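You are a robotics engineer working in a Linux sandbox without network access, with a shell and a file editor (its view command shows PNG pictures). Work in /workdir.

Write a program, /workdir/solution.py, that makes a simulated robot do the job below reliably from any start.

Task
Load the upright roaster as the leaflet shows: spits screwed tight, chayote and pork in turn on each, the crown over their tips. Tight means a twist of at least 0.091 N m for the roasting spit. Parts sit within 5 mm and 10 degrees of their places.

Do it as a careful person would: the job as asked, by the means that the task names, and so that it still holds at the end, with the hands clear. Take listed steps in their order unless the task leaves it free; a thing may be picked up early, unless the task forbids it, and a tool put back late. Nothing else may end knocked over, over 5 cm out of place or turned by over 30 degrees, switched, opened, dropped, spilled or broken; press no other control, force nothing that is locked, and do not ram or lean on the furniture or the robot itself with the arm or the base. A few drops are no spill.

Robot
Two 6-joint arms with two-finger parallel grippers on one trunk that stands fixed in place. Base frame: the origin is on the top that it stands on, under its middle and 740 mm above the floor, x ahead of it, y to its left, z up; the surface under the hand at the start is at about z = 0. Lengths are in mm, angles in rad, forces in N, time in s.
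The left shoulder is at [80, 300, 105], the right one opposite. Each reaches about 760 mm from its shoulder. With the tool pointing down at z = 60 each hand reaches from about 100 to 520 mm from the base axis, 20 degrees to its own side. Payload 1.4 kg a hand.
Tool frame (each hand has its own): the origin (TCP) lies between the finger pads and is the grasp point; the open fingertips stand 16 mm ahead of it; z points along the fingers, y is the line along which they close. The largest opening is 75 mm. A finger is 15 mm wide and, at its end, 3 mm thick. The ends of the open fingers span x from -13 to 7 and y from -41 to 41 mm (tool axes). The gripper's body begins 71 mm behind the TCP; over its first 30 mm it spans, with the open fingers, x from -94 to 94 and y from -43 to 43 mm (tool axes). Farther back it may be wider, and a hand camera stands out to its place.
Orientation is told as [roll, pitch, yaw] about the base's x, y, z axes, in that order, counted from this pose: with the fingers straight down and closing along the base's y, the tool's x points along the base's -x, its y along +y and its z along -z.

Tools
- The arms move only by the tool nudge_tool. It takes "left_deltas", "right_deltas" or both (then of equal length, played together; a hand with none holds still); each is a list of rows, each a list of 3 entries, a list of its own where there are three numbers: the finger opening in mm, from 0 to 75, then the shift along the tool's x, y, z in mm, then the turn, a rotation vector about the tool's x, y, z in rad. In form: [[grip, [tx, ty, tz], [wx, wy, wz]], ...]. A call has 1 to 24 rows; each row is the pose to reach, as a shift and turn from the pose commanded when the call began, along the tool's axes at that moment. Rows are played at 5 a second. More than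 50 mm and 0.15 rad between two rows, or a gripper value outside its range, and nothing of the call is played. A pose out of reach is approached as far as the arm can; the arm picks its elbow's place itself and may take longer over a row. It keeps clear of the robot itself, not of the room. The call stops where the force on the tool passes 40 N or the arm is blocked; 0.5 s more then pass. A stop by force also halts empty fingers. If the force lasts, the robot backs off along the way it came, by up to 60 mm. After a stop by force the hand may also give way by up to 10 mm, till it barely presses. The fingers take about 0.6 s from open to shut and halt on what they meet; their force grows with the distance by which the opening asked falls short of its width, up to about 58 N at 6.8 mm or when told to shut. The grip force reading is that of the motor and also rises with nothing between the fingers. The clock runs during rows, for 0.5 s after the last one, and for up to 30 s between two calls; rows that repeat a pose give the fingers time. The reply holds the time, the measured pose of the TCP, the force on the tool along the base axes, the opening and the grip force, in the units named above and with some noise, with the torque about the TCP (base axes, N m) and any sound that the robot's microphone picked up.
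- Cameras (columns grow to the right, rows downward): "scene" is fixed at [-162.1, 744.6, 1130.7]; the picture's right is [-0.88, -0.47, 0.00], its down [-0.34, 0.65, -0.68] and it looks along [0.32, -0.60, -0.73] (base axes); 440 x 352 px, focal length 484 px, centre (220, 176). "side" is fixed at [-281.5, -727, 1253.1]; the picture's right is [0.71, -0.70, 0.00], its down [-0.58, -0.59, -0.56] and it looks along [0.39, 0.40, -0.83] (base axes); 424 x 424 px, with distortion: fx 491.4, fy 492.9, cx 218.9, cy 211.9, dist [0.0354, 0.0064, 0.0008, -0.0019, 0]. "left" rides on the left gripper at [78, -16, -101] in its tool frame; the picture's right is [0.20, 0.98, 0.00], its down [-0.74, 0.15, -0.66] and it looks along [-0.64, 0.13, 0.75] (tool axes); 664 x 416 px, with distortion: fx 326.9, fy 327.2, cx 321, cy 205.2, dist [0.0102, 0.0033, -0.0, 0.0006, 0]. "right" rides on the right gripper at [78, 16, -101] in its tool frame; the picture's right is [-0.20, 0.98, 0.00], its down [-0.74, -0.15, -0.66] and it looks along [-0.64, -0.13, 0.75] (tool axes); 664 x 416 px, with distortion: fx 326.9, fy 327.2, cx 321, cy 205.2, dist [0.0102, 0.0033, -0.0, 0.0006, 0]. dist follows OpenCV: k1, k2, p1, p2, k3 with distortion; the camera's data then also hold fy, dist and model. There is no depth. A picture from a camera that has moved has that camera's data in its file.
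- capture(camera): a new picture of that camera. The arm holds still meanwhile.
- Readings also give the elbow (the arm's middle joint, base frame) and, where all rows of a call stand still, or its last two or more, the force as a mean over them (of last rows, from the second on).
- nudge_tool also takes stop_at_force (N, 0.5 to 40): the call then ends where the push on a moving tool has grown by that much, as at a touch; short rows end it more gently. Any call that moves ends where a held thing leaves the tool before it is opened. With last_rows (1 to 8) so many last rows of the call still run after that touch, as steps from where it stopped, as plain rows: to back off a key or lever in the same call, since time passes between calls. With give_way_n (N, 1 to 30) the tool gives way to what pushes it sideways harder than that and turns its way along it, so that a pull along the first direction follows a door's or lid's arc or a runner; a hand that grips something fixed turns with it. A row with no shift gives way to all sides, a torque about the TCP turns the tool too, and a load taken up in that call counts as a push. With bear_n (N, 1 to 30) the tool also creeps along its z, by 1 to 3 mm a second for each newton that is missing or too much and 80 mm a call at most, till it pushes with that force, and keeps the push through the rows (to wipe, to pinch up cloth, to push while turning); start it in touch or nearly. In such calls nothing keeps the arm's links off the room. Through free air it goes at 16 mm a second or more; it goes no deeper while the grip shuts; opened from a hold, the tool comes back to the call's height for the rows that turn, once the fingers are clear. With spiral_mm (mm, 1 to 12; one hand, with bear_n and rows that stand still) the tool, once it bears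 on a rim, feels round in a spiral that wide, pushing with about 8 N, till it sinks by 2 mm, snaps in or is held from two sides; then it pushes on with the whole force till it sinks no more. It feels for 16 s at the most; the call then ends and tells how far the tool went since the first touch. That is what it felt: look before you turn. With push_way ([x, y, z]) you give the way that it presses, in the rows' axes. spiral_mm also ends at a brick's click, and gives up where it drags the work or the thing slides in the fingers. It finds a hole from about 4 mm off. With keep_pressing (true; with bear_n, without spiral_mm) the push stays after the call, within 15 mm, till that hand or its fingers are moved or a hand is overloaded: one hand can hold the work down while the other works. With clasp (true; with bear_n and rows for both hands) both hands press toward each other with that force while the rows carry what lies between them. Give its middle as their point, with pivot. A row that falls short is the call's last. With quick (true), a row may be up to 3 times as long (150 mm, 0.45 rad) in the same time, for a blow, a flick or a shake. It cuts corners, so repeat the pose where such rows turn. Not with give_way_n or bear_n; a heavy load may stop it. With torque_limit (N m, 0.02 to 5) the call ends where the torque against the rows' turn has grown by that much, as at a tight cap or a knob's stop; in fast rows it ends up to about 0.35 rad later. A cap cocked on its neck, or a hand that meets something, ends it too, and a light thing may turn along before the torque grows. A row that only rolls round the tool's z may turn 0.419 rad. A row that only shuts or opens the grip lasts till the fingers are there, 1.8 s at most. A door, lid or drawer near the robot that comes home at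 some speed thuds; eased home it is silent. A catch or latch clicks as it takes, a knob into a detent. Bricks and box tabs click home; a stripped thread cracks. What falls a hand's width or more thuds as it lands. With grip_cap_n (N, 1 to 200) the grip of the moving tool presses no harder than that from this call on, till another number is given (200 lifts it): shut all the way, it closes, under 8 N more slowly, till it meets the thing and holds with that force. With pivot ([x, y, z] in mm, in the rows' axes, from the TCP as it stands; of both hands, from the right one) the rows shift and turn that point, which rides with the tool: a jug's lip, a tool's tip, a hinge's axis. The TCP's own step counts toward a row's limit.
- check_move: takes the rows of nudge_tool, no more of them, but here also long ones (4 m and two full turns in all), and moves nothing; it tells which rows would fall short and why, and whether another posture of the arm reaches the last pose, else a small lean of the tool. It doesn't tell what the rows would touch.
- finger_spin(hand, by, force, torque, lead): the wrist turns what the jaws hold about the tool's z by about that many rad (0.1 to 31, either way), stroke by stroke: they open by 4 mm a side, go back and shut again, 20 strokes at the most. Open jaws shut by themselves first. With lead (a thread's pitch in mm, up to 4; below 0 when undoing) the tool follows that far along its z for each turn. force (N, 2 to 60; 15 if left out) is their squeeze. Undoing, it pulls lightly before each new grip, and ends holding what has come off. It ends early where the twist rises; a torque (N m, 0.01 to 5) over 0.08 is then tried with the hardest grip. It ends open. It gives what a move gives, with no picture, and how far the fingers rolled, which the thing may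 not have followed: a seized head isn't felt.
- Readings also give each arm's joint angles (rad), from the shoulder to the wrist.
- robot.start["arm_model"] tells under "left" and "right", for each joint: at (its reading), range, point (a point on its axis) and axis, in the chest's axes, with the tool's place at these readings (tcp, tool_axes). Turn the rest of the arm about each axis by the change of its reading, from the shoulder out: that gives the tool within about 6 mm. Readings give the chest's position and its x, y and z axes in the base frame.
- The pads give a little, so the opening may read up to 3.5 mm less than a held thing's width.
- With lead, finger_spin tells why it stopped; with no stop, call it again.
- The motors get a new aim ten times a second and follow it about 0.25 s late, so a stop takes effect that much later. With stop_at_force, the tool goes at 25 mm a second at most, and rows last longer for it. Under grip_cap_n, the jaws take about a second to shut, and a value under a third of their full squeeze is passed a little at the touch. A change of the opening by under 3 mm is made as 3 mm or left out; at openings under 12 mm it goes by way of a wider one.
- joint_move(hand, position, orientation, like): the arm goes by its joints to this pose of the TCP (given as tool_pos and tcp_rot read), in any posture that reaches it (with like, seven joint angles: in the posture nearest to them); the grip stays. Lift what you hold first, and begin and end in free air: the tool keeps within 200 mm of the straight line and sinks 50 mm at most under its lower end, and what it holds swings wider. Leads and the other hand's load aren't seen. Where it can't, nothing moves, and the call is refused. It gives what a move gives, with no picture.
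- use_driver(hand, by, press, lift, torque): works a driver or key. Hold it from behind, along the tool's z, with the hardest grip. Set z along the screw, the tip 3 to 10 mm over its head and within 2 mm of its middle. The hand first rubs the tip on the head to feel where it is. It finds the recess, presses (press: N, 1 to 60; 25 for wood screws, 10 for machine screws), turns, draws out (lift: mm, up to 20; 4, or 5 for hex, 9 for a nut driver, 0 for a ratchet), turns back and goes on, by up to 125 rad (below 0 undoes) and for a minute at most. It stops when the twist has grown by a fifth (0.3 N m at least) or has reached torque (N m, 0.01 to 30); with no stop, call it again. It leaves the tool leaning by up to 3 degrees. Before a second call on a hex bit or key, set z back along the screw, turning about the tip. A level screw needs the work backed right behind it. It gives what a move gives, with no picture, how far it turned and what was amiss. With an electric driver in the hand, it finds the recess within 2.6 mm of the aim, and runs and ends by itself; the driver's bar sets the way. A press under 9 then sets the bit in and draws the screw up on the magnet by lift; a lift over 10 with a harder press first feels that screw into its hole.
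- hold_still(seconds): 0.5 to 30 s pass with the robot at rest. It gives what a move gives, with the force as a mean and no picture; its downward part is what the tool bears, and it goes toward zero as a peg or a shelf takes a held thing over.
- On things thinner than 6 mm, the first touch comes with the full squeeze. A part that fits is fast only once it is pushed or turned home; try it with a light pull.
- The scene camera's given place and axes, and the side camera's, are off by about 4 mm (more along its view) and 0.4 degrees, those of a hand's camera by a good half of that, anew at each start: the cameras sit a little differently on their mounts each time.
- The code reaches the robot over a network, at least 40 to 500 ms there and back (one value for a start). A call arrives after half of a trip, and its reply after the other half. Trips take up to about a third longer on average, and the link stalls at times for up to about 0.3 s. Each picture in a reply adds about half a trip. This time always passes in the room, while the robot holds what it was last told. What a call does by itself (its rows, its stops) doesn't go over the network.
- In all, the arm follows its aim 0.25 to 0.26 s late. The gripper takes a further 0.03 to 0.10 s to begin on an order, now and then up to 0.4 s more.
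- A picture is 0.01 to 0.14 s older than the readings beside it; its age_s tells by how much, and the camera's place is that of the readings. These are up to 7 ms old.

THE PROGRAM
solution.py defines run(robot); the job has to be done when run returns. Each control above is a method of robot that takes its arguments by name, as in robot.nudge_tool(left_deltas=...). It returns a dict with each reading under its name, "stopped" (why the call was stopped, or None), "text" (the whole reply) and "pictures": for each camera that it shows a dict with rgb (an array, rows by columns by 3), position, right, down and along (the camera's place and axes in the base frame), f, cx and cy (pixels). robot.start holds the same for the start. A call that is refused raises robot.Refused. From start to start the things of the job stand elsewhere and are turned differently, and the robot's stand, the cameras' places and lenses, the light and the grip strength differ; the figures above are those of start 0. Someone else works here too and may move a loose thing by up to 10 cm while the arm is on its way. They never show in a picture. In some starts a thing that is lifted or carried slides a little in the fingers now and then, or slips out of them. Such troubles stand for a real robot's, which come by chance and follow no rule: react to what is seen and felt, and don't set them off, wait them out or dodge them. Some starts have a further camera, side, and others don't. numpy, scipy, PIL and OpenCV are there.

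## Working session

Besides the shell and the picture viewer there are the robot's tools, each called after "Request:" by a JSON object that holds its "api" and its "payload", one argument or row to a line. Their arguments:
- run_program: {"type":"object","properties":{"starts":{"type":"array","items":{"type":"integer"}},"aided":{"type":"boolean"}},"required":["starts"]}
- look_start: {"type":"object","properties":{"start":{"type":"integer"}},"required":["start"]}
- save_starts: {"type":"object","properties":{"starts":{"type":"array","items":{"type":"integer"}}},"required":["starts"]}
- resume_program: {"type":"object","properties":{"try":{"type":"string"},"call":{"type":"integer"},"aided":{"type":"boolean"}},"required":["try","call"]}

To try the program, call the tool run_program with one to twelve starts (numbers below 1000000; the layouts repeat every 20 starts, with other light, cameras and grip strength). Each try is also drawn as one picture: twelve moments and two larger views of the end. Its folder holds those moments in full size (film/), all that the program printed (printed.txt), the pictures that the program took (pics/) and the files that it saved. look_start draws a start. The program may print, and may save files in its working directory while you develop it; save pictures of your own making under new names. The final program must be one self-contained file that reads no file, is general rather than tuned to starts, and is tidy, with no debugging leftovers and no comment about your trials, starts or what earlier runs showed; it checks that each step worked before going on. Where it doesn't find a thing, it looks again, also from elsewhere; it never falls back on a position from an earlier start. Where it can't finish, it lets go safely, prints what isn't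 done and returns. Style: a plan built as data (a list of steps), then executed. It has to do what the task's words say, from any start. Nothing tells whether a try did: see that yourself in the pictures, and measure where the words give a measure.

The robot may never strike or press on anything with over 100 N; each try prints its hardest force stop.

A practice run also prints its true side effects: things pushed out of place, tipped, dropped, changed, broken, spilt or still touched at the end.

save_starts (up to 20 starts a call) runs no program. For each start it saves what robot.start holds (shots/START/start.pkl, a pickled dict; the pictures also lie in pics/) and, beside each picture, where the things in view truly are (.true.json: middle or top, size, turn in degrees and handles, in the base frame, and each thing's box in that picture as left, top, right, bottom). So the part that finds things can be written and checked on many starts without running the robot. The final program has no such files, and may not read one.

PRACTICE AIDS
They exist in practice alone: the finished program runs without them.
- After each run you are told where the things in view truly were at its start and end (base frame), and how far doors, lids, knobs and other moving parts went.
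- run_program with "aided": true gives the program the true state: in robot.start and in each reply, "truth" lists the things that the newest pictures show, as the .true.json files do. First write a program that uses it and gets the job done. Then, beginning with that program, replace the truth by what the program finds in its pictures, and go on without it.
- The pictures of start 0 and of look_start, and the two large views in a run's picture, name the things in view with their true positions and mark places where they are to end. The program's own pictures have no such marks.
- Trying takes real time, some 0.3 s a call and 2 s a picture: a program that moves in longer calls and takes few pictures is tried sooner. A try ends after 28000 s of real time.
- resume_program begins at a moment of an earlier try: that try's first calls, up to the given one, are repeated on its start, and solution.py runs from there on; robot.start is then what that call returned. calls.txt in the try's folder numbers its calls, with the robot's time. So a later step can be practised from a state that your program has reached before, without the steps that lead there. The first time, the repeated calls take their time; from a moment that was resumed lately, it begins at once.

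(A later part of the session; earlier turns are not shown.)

```bash
cd /workdir; cat harness.py; cat fits.py; cat tr.sh lg.sh; cat src/d_foot.py src/f_cal.py; ls runs | tail -8
```

```text
"""dev harness: logging, checkpoints, fit pictures"""
import sys,pickle,time,traceback,os,glob,functools,json,warnings
warnings.filterwarnings('ignore',category=DeprecationWarning)
import lib
from lib import *
from ds import drawn,crop
np.set_printoptions(precision=1,suppress=True,linewidth=200)
S=dict(n=0,t=0.0,depth=0,truth=[],k=0,log=None)
def log(*a): print('%6.1f'%S['t'],' '*S['depth']+' '.join(str(x) for x in a),file=S['log'],flush=True)
def cfg():
    try: return json.load(open('/workdir/cfg.json'))
    except Exception: return {}
class Proxy:
    def __init__(s,r): s.r=r; s.start=r.start; s.Refused=r.Refused
    def __getattr__(s,n):
        def f(**k):
            try: o=getattr(s.r,n)(**k)
            except s.Refused as e: log('#REFUSED',n,e); raise
            S['n']+=1; S['t']=o.get('time',S['t'])
            if o.get('truth'): S['truth']=o['truth']
            h=k.get('hand') or ('left' if 'left_deltas' in k else 'right' if 'right_deltas' in k else None)
            if h and h+'_tool_pos' in o:
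                rows=k.get(h+'_deltas'); opt={a:b for a,b in k.items() if 'deltas' not in a and a not in('position','orientation','like','hand')}
                extra={a:b for a,b in o.items() if not any(w in a for w in ('mean force','allow a turn','stopped','text','pictures','truth','time','_tool_pos','tcp_rot','wrist_force','ft_torque','finger_','joint angles','elbow','chest'))}
                log('#%d'%S['n'],n[:5],h[0],len(rows) if rows else '',opt or '','p',np.array(o[h+'_tool_pos']),'F',np.array(o[h+'_wrist_force']),'Tz %.2f'%o[h+'_ft_torque'][2],'gap',o[h+'_finger_gap'],o[h+'_finger_force'],(o['stopped'] or '')[:150],extra or '')
            return o
        return f
def tname(t): return getattr(t,'name',type(t).__name__)
def desc(t):
    if isinstance(t,Thing): return '%s@%s tilt%.0f yaw%.0f'%(tname(t)[:5],t.pos,t.tilt/DEG,bearing(t.axes[:,0 if t.tilt<.8 else 2])/DEG)
    if isinstance(t,Arm): return t.name
    if isinstance(t,type): return t.__name__
    if isinstance(t,(list,tuple)): return '['+','.join(desc(x) for x in t[:3])+']'
    if isinstance(t,dict): return '{'+','.join(desc(x) for x in t)+'}'
    if isinstance(t,np.ndarray): return str(t) if t.size<=3 else 'arr'
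    if isinstance(t,View): return 'view%d'%getattr(t,'n',0)
    if isinstance(t,float): return '%.2f'%t
    return str(t)[:40]
def traced(cls,name):
    f=getattr(cls,name)
    @functools.wraps(f)
    def g(self,*a,**k):
        log('>',name,*[desc(x) for x in a]); S['depth']+=1; c=time.process_time()
        try: r=f(self,*a,**k)
        except Trouble as e: S['depth']-=1; log('<',name,'TROUBLE',e); raise
        S['depth']-=1; c=time.process_time()-c
        if r is not None or c>3: log('<',name,desc(r),'cpu%.1f'%c)
        return r
    setattr(cls,name,g)
def near_truth(t):
    key=tname(t).split()[0].replace('roaster','foot'); c=t.at(56*Z) if isinstance(t,Spit) else t.at(15*Z) if isinstance(t,Crown) else t.at(11*Z) if isinstance(t,Roaster) else t.pos
    L=[x for x in S['truth'] if key in x['name']]
    if not L: return ''
    x=min(L,key=lambda x:norm(np.array(x['centre'])-c)); d=c-x['centre']
    return 'vs truth %s tilt%d yaw%d'%(d,x['tilt'],x['yaw']) if norm(d)<60 else ''
def slim(v):
    d={k:x for k,x in vars(v).items() if k in('pos','axes','focal','centre','dist','gain','tool','q','gap','n')}
    d['free']=cv2.imencode('.png',v.free)[1]; d['png']=cv2.imencode('.png',v.raw)[1]; return d
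def fat(d):
    v=View.__new__(View); vars(v).update(d); v.free=cv2.imdecode(d['free'],0); v.raw=cv2.imdecode(d['png'],1); return v
def install():
    for cls in (Scout,Handler,Job):
        for name,f in list(vars(cls).items()):
            if callable(f) and not name.startswith('_') and name not in cfg().get('quiet',[])+['by_distance','look','use','park','pick_costs','fit_costs','heights','over_place','look_over','pinch_offers','beds','spots','raising','look_from'][:] : traced(cls,name)
    for name in ('lower','settle'): traced(Arm,name)
    play0=Arm.play
    def play2(self,postures,**k):
        q0=self.q; r=play0(self,postures,**k)
        e=self.nominal.pose(self.q)[0]-self.nominal.pose(self.aim)[0]
        if norm(e)>5: log('  OFF',self.name,e,'dq',(self.q-self.aim)/DEG,'q',self.q/DEG,'slack %.2f'%self.chain.slack(self.aim[None])[0])
        if cfg().get('lag'):
            with np.printoptions(precision=2): log('  lag',(self.q-postures[-1])/DEG,'moved',(self.q-q0)/DEG,'sag',self.sag/DEG)
        return r
    Arm.play=play2
    look=Arm.look
    def look2(self):
        v=look(self); v.n=S['n']; return v
    Arm.look=look2
    fit0=lib.fit
    def fit2(thing,views,ways,*a,**k):
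        r=fit0(thing,views,ways,*a,**k)
        if len(views)==1 and sys._getframe(1).f_code.co_name!='refit':
            S['k']+=1; v=views[0]; os.makedirs('fits',exist_ok=True); nm='fits/%03d_%03d_%s'%(v.n,S['k'],tname(thing)[:5])
            log('fit',nm,desc(r),'moved',r.pos-thing.pos,'turn',rotvec(r.axes@thing.axes.T)/DEG,'share %.2f'%r.share,near_truth(r))
            pickle.dump((thing,slim(v),ways,a,k,r,S['truth']),open(nm+'.pkl','wb'))
        return r
    lib.fit=fit2
    cal0=lib.calibrate
    def cal2(arm,sightings,foot,first):
        r=cal0(arm,sightings,foot,first); log('calibrated',arm.name,len(sightings),'misfit %.2f'%r[1],desc(r[0]),near_truth(r[0]),'offsets',(arm.nominal.at-arm.chain.at)/DEG); return r
    lib.calibrate=cal2
    st0=lib.take_stock
    def st2(views,*a):
        r=st0(views,*a)
        for t in r: log('stock',desc(t),'share %.2f'%t.share,near_truth(t))
        if cfg().get('stock'): pickle.dump(([slim(v) for v in views],a,r,S['truth']),open('stock_%04d.pkl'%S['n'],'wb'))
        return r
    lib.take_stock=st2
def checkpoint(job,i):
    rb,job.link.robot=job.link.robot,None
    for a in job.arms: a.lens.shed()
    pickle.dump((i,job,S['truth']),open('ck_%04d.pkl'%S['n'],'wb')); job.link.robot=rb
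def run(robot):
    S['log']=open('log.txt','a'); install(); rb=Proxy(robot); C=cfg()
    try:
        if robot.start['time']<0.01: job,first=Job(rb),0; S['truth']=robot.start.get('truth',[])
        else:
            d,n=C['resume']; first,job,S['truth']=pickle.load(open(f'/workdir/runs/{d}/ck_{n:04d}.pkl','rb')); S['n']=n
            job.link.robot=rb; job.link.reading.update({k:v for k,v in robot.start.items() if k!='pictures'})
        if C.get('tries'): lib.TRIES=C['tries']
        if C.get('script'):
            import importlib; return importlib.import_module(C['script']).main(job,log,S)
        for i,(title,step,args) in list(enumerate(PLAN))[first:C.get('last',99)+1]:
            log('=== step',i,title,'call',S['n']); checkpoint(job,i)
            if not carry_out(job,title,getattr(Job,step.__name__),args):
                print('FAILED at',i,title); break
        else: checkpoint(job,i+1)
        print('end t=%.0f cpu=%.0f'%(S['t'],time.process_time()))
    except Exception:
        traceback.print_exc(file=S['log']); S['log'].flush(); print(traceback.format_exc()[-600:])
"""fits.py run [first last] [mm px cols]: sheet of fits"""
import sys,glob,pickle
from harness import *
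from ds import sheet
d=sorted(glob.glob(f'/workdir/runs/{sys.argv[1]}*'))[-1]; a,b=(int(x) for x in sys.argv[2:4]) if len(sys.argv)>3 else (0,9999)
px=int(sys.argv[4]) if len(sys.argv)>4 else 300; cols=int(sys.argv[5]) if len(sys.argv)>5 else 4; key=sys.argv[6] if len(sys.argv)>6 else ''
ims=[]
for f in sorted(glob.glob(d+'/fits/*'+key+'*.pkl')):
    n=int(f.split('/')[-1].split('_')[0])
    if a<=n<=b:
        t,v,ways,_,_,r,_=pickle.load(open(f,'rb')); v=fat(v)
        mm={Spit:75,Crown:80,Roaster:125}.get(type(r),38); mid=r.at(50*Z) if isinstance(r,Spit) else r.at(60*Z) if isinstance(r,Roaster) and r.stacks[0] else r.middle
        im=crop(v,mid,mm,px,[(drawn(r,v),(0,0,255))]); cv2.putText(im,f.split('/')[-1][:-4]+' %.2f'%r.share,(2,12),0,.45,(0,255,255),1); ims.append(im)
sheet(ims,cols); print(len(ims))
#!/bin/bash
# tr.sh run n [before]: log lines before the n-th trouble
f=$(ls -d /workdir/runs/$1* | tail -1)/log.txt
l=$(grep -n "> recover" $f | sed -n ${2}p | cut -d: -f1)
head -$l $f | grep -v "< sight_held\|> sight\|< peek\|> loose\|> best_\|> settle\|> lower\|stroke_room\|best_turn\|> let_go\|< loose\|> grasp\|< fetch TR\|< set_spit TR\|< slip_on TR\|< stand_up TR\|< screw_tight TR\|> recover" | tail -${3:-10} | sed 's/; the commanded.*//; s/stopped in row/STOP/; s/the force on the tool changed by as much as was asked/touch/; s/{.grip_cap_n.: 200}//; s/nudge //; s/stop_at_force/s/; s/  */ /g; s/ cpu[0-9.]*//; s/fits\///; s/\[ /[/g; s/ \]/]/g; s/ Tz [-0-9.]*//' | cut -c1-${W:-150}
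#!/bin/bash
# lg.sh run step [-a]: log from step on
f=$(ls -d /workdir/runs/$1* | tail -1)/log.txt
if [ "$3" = "-a" ]; then sed -n "/=== step $2 /,\$p" $f; else sed -n "/=== step $2 /,\$p" $f | grep -v '^ *[0-9.]* *#[0-9]'; fi | grep -v "< sight_held\|> sight\|> peek\|< peek\|> loose\|> best_\|> settle\|> lower\|stroke_room\|best_turn\|> let_go\|< loose" | sed 's/; the commanded.*//; s/stopped in row/STOP/; s/the force on the tool changed by as much as was asked/touch/; s/{.grip_cap_n.: 200}//; s/nudge //; s/stop_at_force/s/; s/  */ /g; s/ cpu[0-9.]*//; s/fits\///; s/\[ /[/g; s/ \]/]/g' | cut -c1-${W:-170}
# ---------------------------------------------------------------- the foot
BLUE = 0.22


def find_foot(view):
    """The middle of the blue dish, from the circle that its outline makes at the rim's height; or None.

    A circle that comes out too wide or too narrow tells how far off the camera's height is.
    """
    best, most = None, 0.3
    chance = np.random.default_rng(0)
    for patch in blobs(opened(view.blue - view.red > BLUE), 150)[:4]:
        uv = outline(patch)
        points = view.on_plane(uv[view.shows(uv, 3)], RIM_Z)[:, :2]
        if len(points) < 30:
            continue
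        terms = np.column_stack([2 * points, np.ones(len(points))])
        for _ in range(80):
            near = chance.choice(len(points), 3, replace=False)
            for _ in range(2):
                *centre, rest = np.linalg.lstsq(terms[near], norm(points[near]) ** 2, rcond=None)[0]
                radius = np.sqrt(max(rest + norm(centre) ** 2, 0))
                near = np.abs(norm(points - centre) - radius) < 2.5 + 1 / view.scale(at_height(centre, 0))
            if not (0.8 < radius / FOOT_R < 1.25 and 120 < centre[0] < 560 and abs(centre[1]) < 600):
                continue
            arc = len(np.unique(np.floor(bearing(points[near] - centre) / (5 * DEG)))) / 72
            inside = view.project(circle(at_height(centre, RIM_Z), 0.75 * radius))
            if arc > most and view.sample(np.float32(patch), inside[view.shows(inside)]).sum() > 12:
                best, most = view.pos + (at_height(centre, RIM_Z) - view.pos) * FOOT_R / radius - RIM_Z * Z, arc
    return best


def stud_pixels(view, origin):
    """Middles of the small patches that aren't blue on the dish's floor."""
    middle = origin + (FLOOR_Z + STUD_H / 2) * Z
    floor = np.zeros(view.grey.shape, np.uint8)
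    cv2.fillConvexPoly(floor, np.int32(view.project(circle(middle, STUD_CIRCLE + 20))), 1)
    floor = (floor > 0) & (view.free > 0)
    if floor.sum() < 200:
        return np.zeros((0, 2))
    blueness = view.blue - view.red
    dull = floor & (blueness < 0.55 * np.percentile(blueness[floor], 20))
    inner = cv2.erode(np.uint8(floor), np.ones((3, 3)), borderValue=0) > 0
    whole = view.scale(middle) ** 2 * 6 * STUD_H
    found = np.reshape([centroid(p) for p in blobs(dull, 0.15 * whole) if p.sum() < 2.5 * whole and inner[p].all()], (-1, 2))
    return found[np.abs(apart(view.on_plane(found, middle[2]), middle) - STUD_CIRCLE) < 8]


def sight_foot(view, origin, yaw=None, bare=True, prior=(2.5 * DEG, 12.0)):
    """Fit the dish to a picture, tilt and height left free.

    Gives (origin, axes, information) of the dish in the picture's frame, or None.
    """
    ring = heading(np.arange(120) * 3 * DEG)
    sigma = np.array([prior[0], prior[0], 10.0, 30.0, 30.0, prior[1]]) / 0.7
    x, studs, model = np.zeros(6), np.zeros((0, 2)), np.zeros((0, 3))

    def pixels(points, x):
        return view.project(origin + x[3:] + points @ rot(x[:3] * [1, 1, 0]).T)

    rim = FOOT_R * ring + RIM_Z * Z
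    blueness, excess = view.blue - view.red, view.rgb[..., 2] - view.rgb[..., 0]
    for reach in (8 * view.scale(origin) + 3, 6.0, 3.5, 2.5):
        uv = pixels(rim, x)
        normals = outward(uv)
        found, good = view.edges(excess, uv, normals, reach, 3)
        good &= (view.sample(blueness, found - 2.5 * normals) > BLUE) & (view.sample(blueness, found + 4 * normals) < BLUE)
        if good.sum() < 25:
            return None
        if bare and reach < 3:
            studs = stud_pixels(view, origin + x[3:])
            angles = bearing(view.on_plane(studs, origin[2] + x[5] + FLOOR_Z + STUD_H / 2) - origin - x[3:])
            if len(studs):
                seen = np.angle(np.exp(3j * angles).sum()) / 3
                yaw = seen if yaw is None else yaw + wrap(seen - yaw, 120 * DEG)
                keep = np.abs(wrap(angles - yaw, 120 * DEG)) < 8 * DEG
                studs, angles = studs[keep], angles[keep]
                model = STUD_CIRCLE * heading(angles - wrap(angles - yaw, 120 * DEG)) + (FLOOR_Z + STUD_H / 2) * Z

        def residuals(x):
            across = np.sum((pixels(rim[good], x) - found[good]) * normals[good], 1)
            return np.concatenate([across, (pixels(model @ rot(x[2] * Z).T, x) - studs).ravel()])

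        x, r, information = robust_fit(residuals, x, [1e-4] * 3 + [0.02] * 3, sigma, soft=max(0.6, reach / 5))
    if np.sum(np.abs(r[:good.sum()]) < 1) < max(22, 0.6 * good.sum()):
        return None
    return dict(origin=origin + x[3:], axes=rot(x[:3] * [1, 1, 0]) @ rot((x[2] + (yaw or 0)) * Z), information=information, studs=len(studs),
                rim=int(good.sum()), spread=float(np.median(np.abs(r))))


def table_gain(view, centre):
    """Colour gains that make the table round the dish grey."""
    uv = view.project(np.concatenate([circle(at_height(centre, 0), FOOT_R + d, n=90) for d in (18, 26, 34)]))
    uv = uv[view.shows(uv)]
    plain = np.abs(view.sample(view.blue - view.red, uv)) < 0.16
    return neutral_gain(view.sample(view.raw, uv[plain])) if plain.sum() > 30 else view.gain


def fingertip_pixels(arm, views):
    """Where the two open fingertips show, from the brightest that each pixel was in several pictures."""
    bright = np.max([v.grey / np.median(v.grey[v.free > 0]) for v in views], 0).astype(np.float32)
    pos, axes = arm.seat
    tips, found = np.array([[6.3, side * (views[0].gap / 2 + 1.7), TIP_Z] for side in (-1, 1)]), []
    for u, v in np.int32(views[0].pixel((tips - pos) @ axes)):
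        window = cv2.resize(bright[v - 25:v + 35, u - 30:u + 30], None, fx=4, fy=4, interpolation=cv2.INTER_CUBIC)
        dark = window < 0.5 * (np.percentile(window[:60], 30) + np.percentile(window[160:], 8))
        patches = [p for p in blobs(opened(dark, 5), 800) if p[-1].any()]
        if not patches:
            return tips[:0], np.zeros((0, 2))
        rows, columns = np.nonzero(patches[0])
        top = rows <= rows.min() + 8
        found.append([(columns[top].mean() + 0.5) / 4 - 0.5 + u - 30, rows.min() / 4 - 0.5 + v - 25])
    return tips, np.array(found)


def calibrate(arm, sightings, foot, first):
    """Fit the arm's errors and its camera's seat to several sightings of the dish. Gives the dish and the misfit.

    The first arm tells where the dish is; the second is placed so that it agrees.
    """
    play = np.array([0.1, 0.08, 0.08, 0.12, 0.15, 0.4]) * DEG
    tips, tip_pixels = fingertip_pixels(arm, [view for view, _ in sightings])
    q = np.array([view.q for view, _ in sightings])
    home = arm.nominal.solve(at_height(arm.nominal.base, 130) + 340 * X, DOWN)[0]
    local, whiten = [], []
    for view, s in sightings:
        local.append((view.axes.T @ (s["origin"] - view.pos), view.axes.T @ s["axes"]))
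        _, _, axes, points = arm.chain.links(view.q)
        jac = np.concatenate([axes, np.cross(axes, s["origin"] - points)], 1).T * play
        spread = np.linalg.inv(s["information"] + np.diag([1, 1, 1e-3, 1e-4, 1e-4, 1e-4])) * 0.7 ** 2
        whiten.append(np.linalg.inv(np.linalg.cholesky(spread + jac @ jac.T + np.diag([1e-6] * 3 + [0.1] * 3))))
    origins, frames = (np.array(a) for a in zip(*local))
    yaw = bearing(sightings[0][1]["axes"][:, 0])
    yaw = yaw if first else yaw + wrap(bearing(foot.axes[:, 0]) - yaw, 120 * DEG)
    sigma = np.concatenate([np.array([1.5, 1, 1, 3, 2, 3, 1, 1]) * DEG, [2.5, 2.5, 3] if first else [15, 15, 3],
                            [2.0] * 3, [0.2 * DEG] * 3, [50, 50, 1] if first else [0.05, 0.05, 1e-4]])
    mean = np.concatenate([np.zeros(17), foot.pos[:2], [yaw]])

    def residuals(x):
        arm.chain = arm.nominal.bent(x[:6], x[6:8], x[8:11], home)
        arm.seat = arm.nominal_seat[0] + x[11:14], arm.nominal_seat[1] @ rot(x[14:17])
        pos, axes = arm.camera(*arm.chain.pose(q))
        turns = rotvec(axes @ frames @ rot(-x[19] * Z))
        errors = np.concatenate([turns, pos + np.einsum("nij,nj->ni", axes, origins) - at_height(x[17:19], 0)], 1)
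        seat = (arm.lens.pixel((tips - arm.seat[0]) @ arm.seat[1]) - tip_pixels).ravel() / 0.5
        return np.concatenate([np.einsum("nij,nj->ni", whiten, errors).ravel(), seat])

    x = mean
    for soft in (100.0, 10.0, 2.5):
        x, r, _ = robust_fit(residuals, x, np.minimum(sigma / 300, 0.01), sigma, mean, soft=soft)
    return Roaster(x[17:19], x[19]) if first else foot, float(np.sqrt(np.mean(np.minimum(r ** 2, 25))))


# ---------------------------------------------------------------- where to look from
def viewpoints(room, arm, target, distance, count=1500, lowest=100.0, seed=0):
    """Random safe postures that show a target in the upper middle of the hand's picture."""
    chance = np.random.default_rng(seed)
    out = bearing(target - arm.chain.base)
    axes = rot(out * Z) @ tool_axes(0, chance.uniform(-25, 45, count) * DEG, chance.uniform(-30, 30, count) * DEG)
    axes = axes @ rot(chance.uniform(-110, 110, (count, 1)) * DEG * Z)
    seat, lens = arm.camera(np.zeros(3), axes)
    uv = arm.lens.centre * [1, 0.56] + chance.uniform(-1, 1, (count, 2)) * [90, 15]
    rays = np.einsum("nij,nj->ni", lens, arm.lens.ray(uv) @ arm.lens.axes)
    p = target - rays * chance.uniform(*distance, (count, 1)) - seat
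    keep = (rays[:, 2] < -0.5) & (p[:, 2] > lowest) & (apart(p, arm.chain.base) > 120)
    q, slack = arm.chain.solve(p[keep], axes[keep])
    q = q[(slack > 0.05) & (np.abs(q[:, 0]) < 105 * DEG)]
    return q[room.clearance(arm, q, floor=lowest - TIP_Z - 30) > 25] if len(q) else q


def in_sight(room, arm, q, points, margin=25):
    """For each posture, how many pixels to the millimetre each point would get; 0 where it wouldn't show."""
    p, axes = arm.chain.pose(q)
    eyes, lenses = arm.camera(p, axes)
    held = np.concatenate([p[:, None] + arm.load[:, :3] @ np.swapaxes(axes, 1, 2), np.tile(arm.load[:, 3:], (len(q), 1, 1))], 2)
    free = cv2.erode(arm.finger_mask(arm.opening), np.ones((margin, margin), np.uint8), borderValue=0)
    standing = np.concatenate([room.posts, room.other(arm).body()])
    grades = np.zeros((len(q), len(points)))
    for grade, eye, lens, links in zip(grades, eyes, lenses, np.concatenate([arm.body(q, hand=False), held], 1)):
        local = (points - eye) @ lens
        shown = np.nonzero((arm.lens.sample(free, arm.lens.pixel(local)) > 0) & (local[:, 2] > 50))[0]
        rays, blocks = unit(points[shown] - eye), np.concatenate([standing, links])
        along = np.clip(rays @ (blocks[:, :3] - eye).T, 0, norm(local[shown])[:, None])
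        hidden = (norm(blocks[:, :3] - eye) ** 2 - 2 * along * (rays @ (blocks[:, :3] - eye).T) + along ** 2 < blocks[:, 3] ** 2).any(1)
        grade[shown] = ~hidden * arm.lens.focal[0] / norm(local[shown]) * np.maximum(-rays[:, 2], 0)
    return grades


def tour(postures, first):
    """An order that makes a short way through some postures."""
    left, way = list(postures), [first]
    while left:
        way.append(left.pop(int(np.argmin((np.abs(np.array(left) - way[-1]) * [2, 1, 1, 1, 1, 1]).max(1)))))
    return way[1:]


def spread_out(postures, count):
    """Some of the postures, as unlike each other as can be."""
    weights = np.array([2, 1, 1, 1.5, 1.5, 0.6])
    chosen = [postures[np.argmin(norm((postures - postures.mean(0)) * weights))]]
    while len(chosen) < min(count, len(postures)):
        chosen.append(postures[np.argmax(norm((postures[:, None] - chosen) * weights).min(1))])
    return chosen


def covering(room, arm, cells, most, seed, times=2):
    """Postures whose pictures together show each cell of the table several times."""
    chance = np.random.default_rng(seed)
    targets = cells[chance.choice(len(cells), 24)]
    pool = np.concatenate([viewpoints(room, arm, t, (240, 400), 250, 110, seed + i) for i, t in enumerate(targets)])
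    worth = np.clip((in_sight(room, arm, pool, cells) - 0.4) / 0.3, 0, 1)
    chosen, missing = [], np.full(len(cells), float(times))
    while len(chosen) < most and len(pool):
        gains = np.minimum(worth, missing) @ (missing + 0.2)
        best = np.argmax(gains)
        if gains[best] < 12:
            break
        chosen.append(pool[best])
        missing = np.maximum(missing - worth[best], 0)
        worth[np.abs(pool - pool[best]).max(1) < 0.35] = 0
    return chosen


040_start23
041_start23
042_start23
043_start23
044_start40
044_start41
044_start42
044_start44
```

```bash
cd /workdir; python3 fits.py 044_start44 215 250 300 4; ./tr.sh 044_start44 1 8
```

```text
3
 459.2 > stand_up left spit@[370.7 182. 14.] tilt90 yaw14 38 {right,left}
 459.2 > reach_rod left spit@[370.7 182. 14.] tilt90 yaw14 38
 459.2 > peek left [464.1 204.4 65.1] arr arr
 465.1 #220 l 24 p [443.6 175.9 110.1] F [-4.6 1.7 -2.3] gap 74.9 0.0 
 466.9 #221 l 6 p [448.5 179.5 67.7] F [-0.5 0.3 0.6] gap 74.9 0.0 
 466.9 fit 222_015_spit spit@[374.4 185.1 14.] tilt90 yaw13 moved [3.7 3.1 0.] turn [0. 0. -0.9] share 0.05 vs truth [5. 2.3 0.1] tilt90 yaw72
 466.9 < sight TROUBLE the spit is not where it was
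 466.9 < reach_rod TROUBLE the spit is not where it was
```

View /workdir/v/a.png

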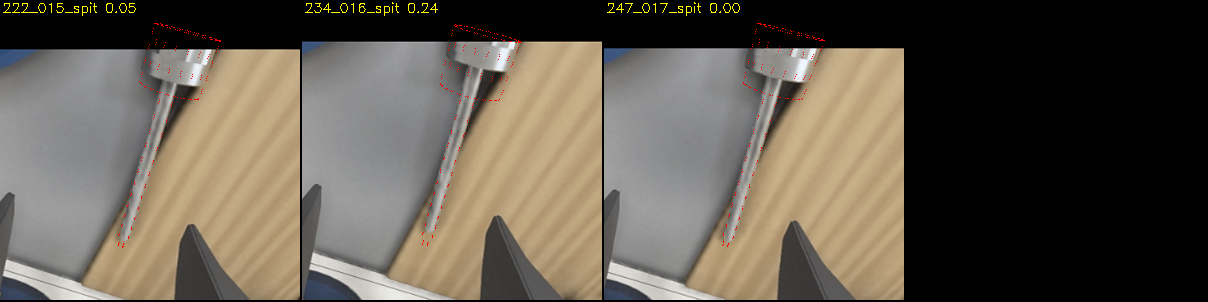

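```bash
cd /workdir; for s in 40 41 42 44; do echo "== $s"; tail -n 12 runs/044_start$s/printed.txt | cut -c1-150; done; for n in 1 2 3 4; do echo "-- 40/$n"; ./tr.sh 044_start40 $n 7; done
```

```text
== 40
set spit 1 on its stud: the left hand doesn't reach there
set spit 2 on its stud: the spit is not where it was
set spit 2 on its stud: the left hand lost its hold
set spit 3 on its stud: the fingers met something above the spit
put a chayote round on spit 1 (layer 3): the right hand lost its hold
put a chayote round on spit 1 (layer 3): the roaster is not where it was
put a chayote round on spit 1 (layer 3): the roaster is not where it was
FAILED at 13 put a chayote round on spit 1 (layer 3)
end t=1668 cpu=88
== 41
screw spit 1 tight: the spit is not where it was
set spit 2 on its stud: the left hand lost its hold
set spit 2 on its stud: the left hand doesn't reach there
set spit 2 on its stud: the left hand doesn't reach there
FAILED at 3 set spit 2 on its stud
end t=729 cpu=63
== 42
set spit 1 on its stud: the spit is not where it was
set spit 1 on its stud: the left hand doesn't reach there
set spit 2 on its stud: the spit is not where it was
set spit 2 on its stud: the fingers get no light hold of the spit
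set spit 3 on its stud: no spit is to be seen
put a chayote round on spit 3 (layer 3): the left hand was stopped: stopped in row 15 (left hand): the arm was blocked (arm near the robot's body); th
put a chayote round on spit 3 (layer 3): no hand can fetch a chayote round
put a chayote round on spit 3 (layer 3): no hand can fetch a chayote round
FAILED at 15 put a chayote round on spit 3 (layer 3)
end t=2147 cpu=117
== 44
set spit 2 on its stud: the spit is not where it was
set spit 2 on its stud: the spit is not where it was
set spit 2 on its stud: the spit is not where it was
FAILED at 3 set spit 2 on its stud
end t=534 cpu=45
-- 40/1
 220.6 #120 l 17 p [366.3 300.4 130.8] F [-0.2 0. -2.1] gap 6.8 5.8 
 220.6 fit 121_002_spit spit@[376. 337.9 26.4] tilt22 yaw69 moved [1.1 3.3 -3.8] turn [2. -0.8 -0.] share 0.39 vs truth [1.9 6.4 3.4] tilt23 yaw-10
 220.6 > put_aside left {right}
 220.6 < best_hold [right,spit@[150. -0.8 0.] tilt0 yaw0,[4,7]]
 220.6 > lay_down left spit@[150. -0.8 0.] tilt0 yaw0
 220.6 < lay_down TROUBLE the left hand doesn't reach there
 220.6 < put_aside TROUBLE the left hand doesn't reach there
-- 40/2
 524.3 #238 l 15 p [510.2 219.4 60.2] F [0.2 1.2 1.3] gap 74.4 0.1 
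 524.3 OFF left [-7. -3.5 -4.4] dq [0.5 -0.5 0.9 0.6 -0.4 -0.2] q [15.9 12.8 119.9 -3.5 111. 20.3] slack 0.60
 525.3 #239 joint l p [510.2 219.3 60.4] F [-1. -0.4 -0.7] gap 74.4 0.0 
 526.4 #240 l 2 p [514.1 222.7 62.3] F [-2.2 1.2 0.1] gap 74.4 0.1 
 526.4 fit 241_012_spit spit@[451.8 244.1 23.] tilt97 yaw9 moved [6.9 6. 0.] turn [-0. -0. -1.1] share 0.21 vs truth [11.7 8.7 -3.2] tilt98 yaw88
 526.4 < sight TROUBLE the spit is not where it was
 526.4 < reach_rod TROUBLE the spit is not where it was
-- 40/3
 584.8 #274 l 2 p [535.3 252.3 32.1] F [1.5 -0.2 1.3] gap 15.5 0.1 
 586.6 #275 l 5 p [535.3 252.3 32.2] F [0.1 0.2 0.] gap 7.1 0.0 
 587.7 #276 l 2 p [535.3 252.3 32.2] F [-1. -0.2 0.2] gap 7.1 0.1 
 588.8 #277 l 2 p [535.3 252.2 32.2] F [0.6 -0.8 0.1] gap 16.1 0.0 
 590.7 #278 l 5 p [535.3 252.2 32.3] F [-0.2 -0.9 -0.2] gap 6.8 3.2 
 591.8 #279 l 2 p [535.3 252.2 32.3] F [0. 0. 0.1] gap 6.8 3.7 
 594.7 #280 l 17 p [516.5 251. 75.5] F [0.7 0.3 0.8] gap 6.2 0.0 STOP 8 (left hand): the held thing left the tool
-- 40/4
 918.5 < settle [4.1 -2.4 3.7]
 920.5 #424 l 6 {'s': 8} p [503.6 14.7 35.8] F [5.7 -3.3 0.6] gap 19.8 0.1 
 921.8 #425 l 13 {'s': 4} p [506.5 13.1 38.5] F [2.9 -0.6 0.8] gap 19.8 0.1 STOP 3 (left hand): touch
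 922.7 #426 joint l p [506.9 12.9 38.8] F [1.9 -0.2 0.5] gap 19.8 0.0 
 922.7 < lower 11.74
 922.7 < reach_rod TROUBLE the fingers met something above the spit
 922.7 < shift_spit TROUBLE the fingers met something above the spit
```

```bash
cd /workdir; W=140 ./lg.sh 044_start40 3 | head -75
```

```text
 510.0 === step 3 set spit 2 on its stud call 235
 510.0 > set_spit 1
 510.0 > fetch Spit 1
 510.0 < best_pinch [left,spit@[445. 238. 23.] tilt97 yaw10,66]
 510.0 > stand_up left spit@[445. 238. 23.] tilt97 yaw10 66 {left,right}
 510.0 > reach_rod left spit@[445. 238. 23.] tilt97 yaw10 66
 524.3 OFF left [-7. -3.5 -4.4] dq [0.5 -0.5 0.9 0.6 -0.4 -0.2] q [15.9 12.8 119.9 -3.5 111. 20.3] slack 0.60
 526.4 fit 241_012_spit spit@[451.8 244.1 23.] tilt97 yaw9 moved [6.9 6. 0.] turn [-0. -0. -1.1] share 0.21 vs truth [11.7 8.7 -3.2] tilt98 
 526.4 < sight TROUBLE the spit is not where it was
 526.4 < reach_rod TROUBLE the spit is not where it was
 526.4 < stand_up TROUBLE the spit is not where it was
 526.4 < fetch TROUBLE the spit is not where it was
 526.4 < set_spit TROUBLE the spit is not where it was
 526.4 > recover
 529.8 > look_round [486.1 245.4 0.]
 549.4 > restock [view245,view247,view249] [486.1 245.4 0.] 130.00
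 549.4 stock spit@[443.5 237.8 25.5] tilt98 yaw10 share 0.40 vs truth [3.1 3.1 -1.3] tilt98 yaw88
 549.4 < restock None
 549.4 < look_round None
 549.4 < recover None
 549.4 > set_spit 1
 549.4 > fetch Spit 1
 549.4 < best_pinch [left,spit@[443.5 237.8 25.5] tilt98 yaw10,45]
 549.4 > stand_up left spit@[443.5 237.8 25.5] tilt98 yaw10 45 {left,right}
 549.4 > reach_rod left spit@[443.5 237.8 25.5] tilt98 yaw10 45
 559.9 OFF left [15.7 -0.7 1.1] dq [-0. -0. -0.5 -3.3 0.3 -0.6] q [8.2 59.5 29.3 83.6 92.5 21.2] slack 0.02
 561.9 OFF left [11.5 -0.5 -1.6] dq [0. 0. 0.1 -2.8 0.3 -0.6] q [8.3 59.5 29.9 84.2 92.5 21.2] slack 0.02
 561.9 fit 258_013_spit spit@[443.5 241.1 25.5] tilt98 yaw10 moved [-0. 3.3 0.] turn [-0. -0. 0.1] share 0.60 vs truth [3.1 6.6 -1.3] tilt98
 566.6 < settle [-0.5 -0.8 -1.5]
 570.7 < lower 9.81
 571.8 > pinch left
 594.7 < stand_up TROUBLE the left hand lost its hold
 594.7 < fetch TROUBLE the left hand lost its hold
 594.7 < set_spit TROUBLE the left hand lost its hold
 594.7 > recover
 597.8 > look_round [484.6 244.8 0.]
 608.9 OFF left [-1.3 -0.8 -5.1] dq [-0.1 0.6 -0.3 0.9 -0.6 -0.6] q [18.4 9.3 78.4 58.3 106.7 111.8] slack 0.10
 616.0 > restock [view284,view286,view288] [484.6 244.8 0.] 130.00
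 616.0 stock spit@[449.2 259.4 21.2] tilt98 yaw0 share 0.34 vs truth [4.6 2.7 -4.6] tilt99 yaw93
 616.0 < restock None
 616.0 < look_round None
 616.0 < recover None
 616.0 > set_spit 1
 616.0 > fetch Spit 1
 616.0 < best_pinch [left,spit@[449.2 259.4 21.2] tilt98 yaw0,45]
 616.0 > stand_up left spit@[449.2 259.4 21.2] tilt98 yaw0 45 {left,right}
 616.0 > reach_rod left spit@[449.2 259.4 21.2] tilt98 yaw0 45
 623.6 fit 295_014_spit spit@[450.2 264.2 21.2] tilt98 yaw-1 moved [1. 4.8 0.] turn [-0. 0. -1.] share 0.53 vs truth [5.6 6.6 -4.6] tilt99 y
 627.7 < settle [0.6 -0.1 0.9]
 631.8 < lower 8.52
 632.8 > pinch left
 659.8 OFF left [2.5 0.3 -4.4] dq [-0. 0.8 -0.3 -0.3 0.1 -0.3] q [5.4 37. 52.6 79.2 92.3 8.9] slack 0.15
 659.8 fit 320_015_spit spit@[467. 264.1 29.4] tilt13 yaw-0 moved [0.3 0.2 -1.] turn [0.4 0.9 -0.1] share 0.47 vs truth [-0.1 0.7 6.9] tilt1
 659.8 > put_aside left {left,right}
 659.8 < best_hold [left,spit@[390. 259.2 10.] tilt0 yaw0,[5,35]]
 659.8 > lay_down left spit@[390. 259.2 10.] tilt0 yaw0
 663.0 fit 322_016_spit spit@[384.8 261. 32.9] tilt1 yaw-39 moved [0.6 -0.3 -0.4] turn [-0.2 -0.3 0.] share 0.59 vs truth [0.3 4.7 4.9] tilt
 664.6 < settle [-1.4 -0.1 -0.6]
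 673.2 < let_go spit@[390.9 255.9 0.7] tilt1 yaw-40
 673.2 < best_hold [left,spit@[390.9 255.9 10.] tilt0 yaw0,[5,35]]
 673.2 > take_hold left spit@[390.9 255.9 10.] tilt0 yaw0 [5,35]
 675.6 fit 329_017_spit spit@[389.5 258.3 10.] tilt0 yaw0 moved [-1.4 2.4 0.] turn [0. 0. 0.] share 0.46 vs truth [3.5 2.3 0.] tilt0 yaw129
 677.3 < settle [1.1 -0.4 -1.2]
 681.6 > grasp left spit@[389.5 258.3 10.] tilt0 yaw0
 685.5 < fetch left
 685.5 > line_up left 1 31 20.00 [[1.50,0.50,3],[1,2,0]]
 689.0 fit 336_018_spit spit@[289.2 -120.2 30.3] tilt0 yaw-47 moved [-0.8 2.2 1.9] turn [0.2 -0.3 0.] share 0.60 vs truth [2.1 1.9 0.3] tilt
 689.0 fit 336_019_roast roast@[340.2 -149.3 0.] tilt0 yaw4 moved [2.3 1.6 0.] turn [0. 0. 0.1] share 0.63 vs truth [2.2 1.7 0.] tilt0 yaw-8
 692.5 < settle [0.6 1.3 1.]
 694.7 < lower 9.43
 695.8 > line_up left 1 31 18.00 [[1.50,0.50,0],[1,2,0]]
 697.2 fit 343_020_spit spit@[295.4 -118.1 22.8] tilt1 yaw-47 moved [3.8 -4.1 -0.1] turn [-1.4 -1.6 -0.] share 0.43 vs truth [2.5 -2.3 -8.2]
 697.2 fit 343_021_roast roast@[338.4 -151.2 0.] tilt0 yaw3 moved [-1.8 -1.9 0.] turn [0. 0. -0.1] share 0.62 vs truth [0.4 -0.2 0.] tilt0 y
 699.6 < settle [0.4 0.5 0.4]
 701.9 < lower 13.12
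```

```bash
cd /workdir; python3 fits.py 044_start40 230 440 260 5 spit
```

```text
11
```

View /workdir/v/a.png

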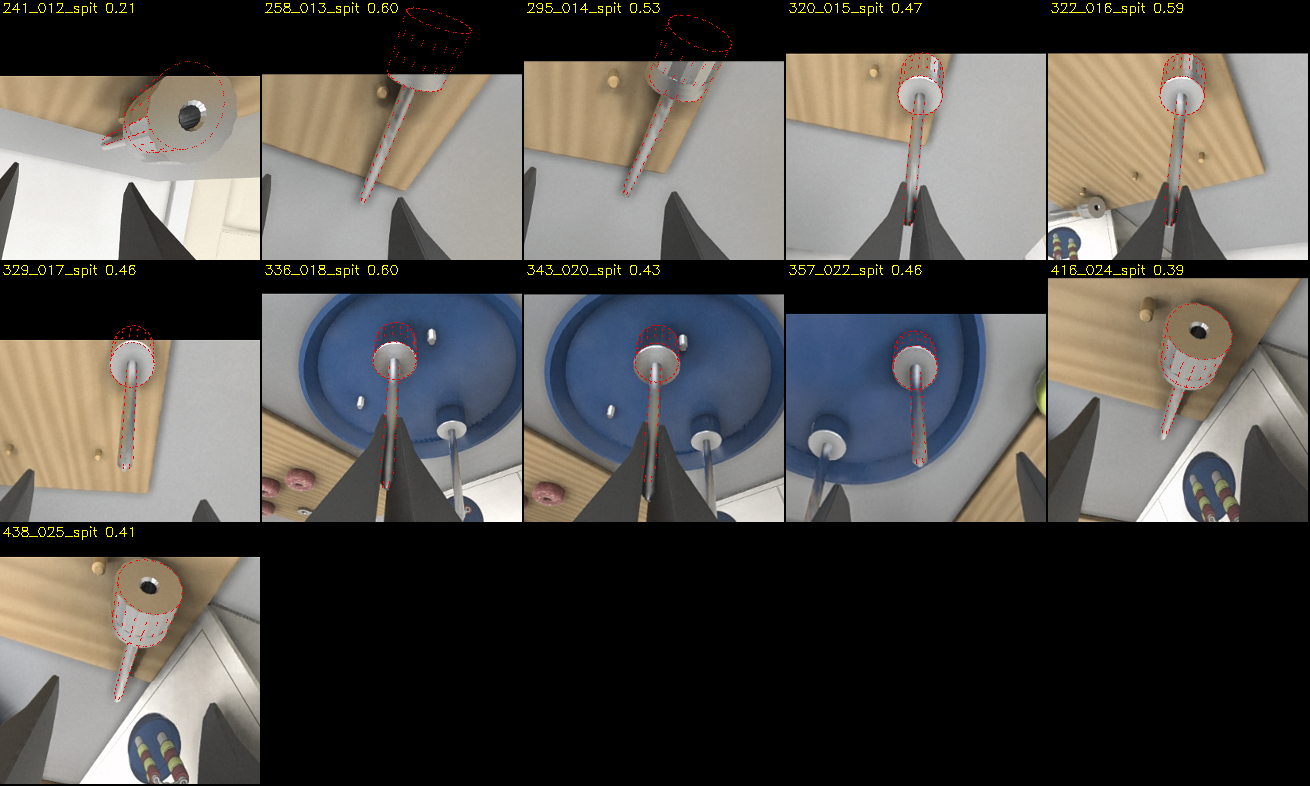

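```bash
cd /workdir; for s in 40 42; do echo "== $s"; grep -A12 "> take_hold .* \(chayo\|pork\)" runs/044_start$s/log.txt | grep "take_hold\|< lower" | sed 's/.*take_hold//; s/tilt/t/; s/yaw.*//; s/.*< lower//' | tr '\n' ' ' | sed 's/  */ /g'; echo; grep "calibrated" runs/044_start$s/log.txt | cut -c1-200; done;  for n in 5 6 ; do echo "-- 40/$n"; ./tr.sh 044_start40 $n 7; done; for n in 1 2 3; do echo "-- 41/$n"; ./tr.sh 044_start41 $n 7; done
```

```text
== 40
 right chayo@[215.1 -6.1 16.5] t23 right chayo@[150.2 81.5 8.5] t0 right chayo@[290.5 2.1 18.5] t0 right pork @[ 356.1 -535.2 18.5] t0 right pork @[ 297.1 -532.8 18.5] t0 right pork @[ 351.2 -378.9 18.5] t0 right chayo@[185.9 218. 14.3] t16 left chayo@[230.9 292.6 17.8] t20 left chayo@[329.1 119.8 18.5] t0 
  43.5   calibrated right 9 misfit 0.62 roast@[ 338.2 -150.8    0. ] tilt0 yaw3 vs truth [1.2 0.2 0. ] tilt0 yaw-86 offsets [-0.1  0.3 -0.5 -5.5  0.5 -1.8]
 127.8   calibrated left 10 misfit 0.50 roast@[ 338.2 -150.8    0. ] tilt0 yaw3 vs truth [1.2 0.2 0. ] tilt0 yaw-86 offsets [-0.4  0.5  0.3  1.7 -2.1 -4.3]
== 42
 right chayo@[179.2 194.9 8.5] t0 left chayo@[239.3 479. 18.5] t0 left chayo@[258.6 273.6 18.5] t0 right pork @[ 394.2 -182.4 18.5] t0 left pork @[ 156.3 -208.9 8.5] t0 left pork @[ 324.7 -162. 18.5] t0 left chayo@[253.1 352.1 18.5] t0 left chayo@[165. 413.6 8.5] t0 left chayo@[187.2 258.6 13.8] t20 TROUBLE the left hand was stopped: stopped in row 15 (left hand): the arm was blocked (arm near the robot's body); the commanded pose is now the measured one 
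  48.3   calibrated left 10 misfit 0.58 roast@[388.5  44.7   0. ] tilt0 yaw34 vs truth [ 1.5 -1.3  0. ] tilt0 yaw-176 offsets [-0.1  0.4 -0.4 -0.3 -0.7 -2.4]
 136.4   calibrated right 10 misfit 0.69 roast@[388.5  44.7   0. ] tilt0 yaw34 vs truth [ 1.5 -1.3  0. ] tilt0 yaw-176 offsets [-0.4  0.4 -0.2 -1.2 -1.2  3. ]
-- 40/5
1457.7 #687 r 6 {'grip_cap_n': 3} p [201.6 187.9 24.2] F [0.3 -5.1 -0.2] gap 39.4 2.8 
1459.4 #688 r 5 p [201.2 186.4 48.5] F [-0.4 -3.7 -1.7] gap 39.4 2.9 
1459.4 < fetch right
1459.4 > line_up right 0 22 66.00
1459.4 > peek right [386.3 -151.2 155.] arr arr
1463.1 #689 r 15 p [389.9 -108.9 149.5] F [0.9 0.9 0.7] gap 19.8 0.0 STOP 12 (right hand): the held thing left the tool
1463.1 < line_up TROUBLE the right hand lost its hold
-- 40/6
1531.3 OFF left [5.9 0.8 0.9] dq [-0.2 3.2 -6.2 2.5 0.8 0.4] q [35.2 53.8 18.3 75.5 89.2 0.4] slack 0.19
1532.2 #724 joint l p [499.2 -13.3 166.] F [-0.8 1.4 0.4] gap 38.8 5.2 
1533.3 #725 l 2 p [492. -11.1 163.2] F [2.4 -2.7 1.1] gap 38.8 4.8 
1533.3 fit 726_069_chayo chayo@[499.1 -7.1 151.5] tilt4 yaw-130 moved [0.8 -0.6 0.3] turn [1.4 2.4 0.] share 0.42 vs truth [2.1 -2.1 4.5] tilt3 yaw-34
1533.3 fit 726_070_roast roast@[450.8 -9.5 0.] tilt0 yaw4 moved [3.1 3.7 0.] turn [0. 0. 0.1] share 0.06 
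1533.3 < sight TROUBLE the roaster is not where it was
1533.3 < line_up TROUBLE the roaster is not where it was
-- 41/1
 251.5 > peek left [402.7 17.9 148.7] arr arr
 253.3 #142 l 4 p [402.4 7.4 152.9] F [3.7 -3.6 2.1] gap 75.0 0.1 
 253.3 fit 143_009_spit spit@[408.3 21.1 9.] tilt0 yaw0 moved [3.6 4.9 0.] turn [0. 0. 0.] share 0.00 
 253.3 < sight TROUBLE the spit is not where it was
 253.3 < take_hold TROUBLE the spit is not where it was
 253.3 < wind TROUBLE the spit is not where it was
 253.3 > write_off 0
-- 41/2
 571.9 > pinch left
 573.7 #295 l 5 p [509.4 -1.4 28.4] F [5. -2.2 3.9] gap 5.9 42.9 
 574.6 #296 l 2 p [509.4 -1.4 28.4] F [4.8 -1.2 4.3] gap 5.9 42.5 
 575.8 #297 l 2 p [509.9 -1.5 29.6] F [-5.6 3.1 -0.4] gap 15.8 0.1 
 578.0 #298 l 5 p [510.4 -1.6 29.7] F [-4.4 3.1 -0.2] gap 6.6 5.4 
 579.0 #299 l 2 p [510.4 -1.6 29.7] F [-4.3 2.9 -0.3] gap 6.6 4.9 
 583.1 #300 l 17 p [492.6 58.2 133.2] F [0.6 -0.8 -2.1] gap 5.7 0.0 STOP 17 (left hand): the held thing left the tool
-- 41/3
 594.4 > fetch Spit 1
 594.4 < best_hold [left,spit@[502.4 37. 0.] tilt0 yaw0,[14,33]]
 594.4 > take_hold left spit@[502.4 37. 0.] tilt0 yaw0 [14,33]
 594.4 > peek left [499.5 38.8 127.4] arr arr
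 601.0 #309 l 13 p [500.7 28.2 136.2] F [-3.5 1.8 -1.3] gap 75.0 0.2 
 601.0 fit 310_021_spit spit@[511.5 32.2 0.] tilt0 yaw0 moved [9. -4.8 0.] turn [0. 0. 0.] share 0.32 
 601.0 < take_hold TROUBLE the left hand doesn't reach there
```

```bash
cd /workdir; for n in 1 2 3 4 5 6; do echo "-- 42/$n"; ./tr.sh 044_start42 $n 6; done
```

```text
-- 42/1
 249.1 > take_hold left spit@[190.5 15.9 0.] tilt0 yaw0 [5,30]
 249.1 > peek left [189.2 18.1 139.7] arr arr
 252.8 #120 l 12 p [189. 23. 140.3] F [0.4 -1. 0.2] gap 74.9 0.1 
 252.8 fit 121_004_spit spit@[191.2 15.7 0.] tilt0 yaw0 moved [0.6 -0.3 0.] turn [0. 0. 0.] share 0.00 
 252.8 < sight TROUBLE the spit is not where it was
 252.8 < take_hold TROUBLE the spit is not where it was
-- 42/2
 337.3 fit 162_006_spit spit@[366.4 333.3 28.9] tilt5 yaw21 moved [0.3 -0. -3.6] turn [-0.1 0.7 0.] share 0.45 vs truth [-4.3 -2.5 10.7] tilt5 yaw-170
 337.3 > put_aside left {right,left}
 337.3 < best_hold [left,spit@[190. 14.7 0.] tilt0 yaw0,[5,30]]
 337.3 > lay_down left spit@[190. 14.7 0.] tilt0 yaw0
 337.3 < lay_down TROUBLE the left hand doesn't reach there
 337.3 < put_aside TROUBLE the left hand doesn't reach there
-- 42/3
 724.2 #316 r 8 p [185.9 -490.7 149.4] F [1.8 -1.8 2.1] gap 38.2 0.0 
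 724.2 > peek left [439.9 442.3 68.5] arr arr
 727.8 #317 l 13 p [415. 423.9 62.] F [-4.8 -0.9 -1.3] gap 74.9 0.0 
 727.8 fit 318_022_spit spit@[344.3 467.5 22.6] tilt93 yaw-12 moved [-1.4 2.4 0.] turn [0. -0. 1.9] share 0.24 
 727.8 < sight TROUBLE the spit is not where it was
 727.8 < reach_rod TROUBLE the spit is not where it was
-- 42/4
 823.2 #369 l 7 p [298.7 487.3 28.] F [-0.7 0.1 -0.4] gap 6.2 0.0 
 824.5 #370 l 2 p [298.7 487.4 28.1] F [-0.2 -0.5 -0.8] gap 6.2 0.1 
 826.0 #371 l 2 p [298.8 487.4 28.] F [0.9 -0.4 -0.8] gap 16.4 0.0 
 829.0 #372 l 7 p [298.7 487.5 27.9] F [1.1 -0.2 0.5] gap 4.7 0.1 
 830.2 #373 l 2 p [298.7 487.5 27.9] F [-0.1 0.2 0.2] gap 4.7 0.0 
 830.2 < pinch TROUBLE the fingers get no light hold of the spit
-- 42/5
1267.5 stock pork @[157.4 -209.1 8.5] tilt0 yaw0 share 0.56 vs truth [-0.6 -2.1 -0.5] tilt0 yaw-154
1267.5 stock chayo@[260.4 272.6 18.5] tilt0 yaw-0 share 0.55 vs truth [2.4 -0.4 -0.5] tilt0 yaw103
1267.5 stock pork @[291.3 -366.6 18.5] tilt0 yaw0 share 0.53 vs truth [0.3 -5.6 -0.5] tilt0 yaw-172
1267.5 stock pork @[198.5 -331. 18.5] tilt0 yaw-0 share 0.50 vs truth [-0.5 -4. -0.5] tilt0 yaw166
1267.5 stock crown@[501.8 -244.8 10.] tilt0 yaw75 share 0.45 vs truth [-7.2 4.2 0.] tilt0 yaw-135
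1267.5 < restock None
-- 42/6
2122.6 < best_hold [left,chayo@[187.2 258.6 13.8] tilt20 yaw1,[1,4]]
2122.6 > take_hold left chayo@[187.2 258.6 13.8] tilt20 yaw1 [1,4]
2122.6 > peek left [185.7 262.4 51.] arr arr
2127.3 #931 l 16 p [200.6 266.2 59.8] F [-1.5 -0.3 0.] gap 74.9 0.0 STOP 15 (left hand): the arm was blocked (arm near the robot's body)
2128.4 #932 joint l p [200.6 266.7 59.6] F [0.2 -0.4 0.1] gap 74.9 0.1 {'stops so far': 1}
2128.4 < take_hold TROUBLE the left hand was stopped: STOP 15 (left hand): the arm was blocked (arm near the robot's body)
```

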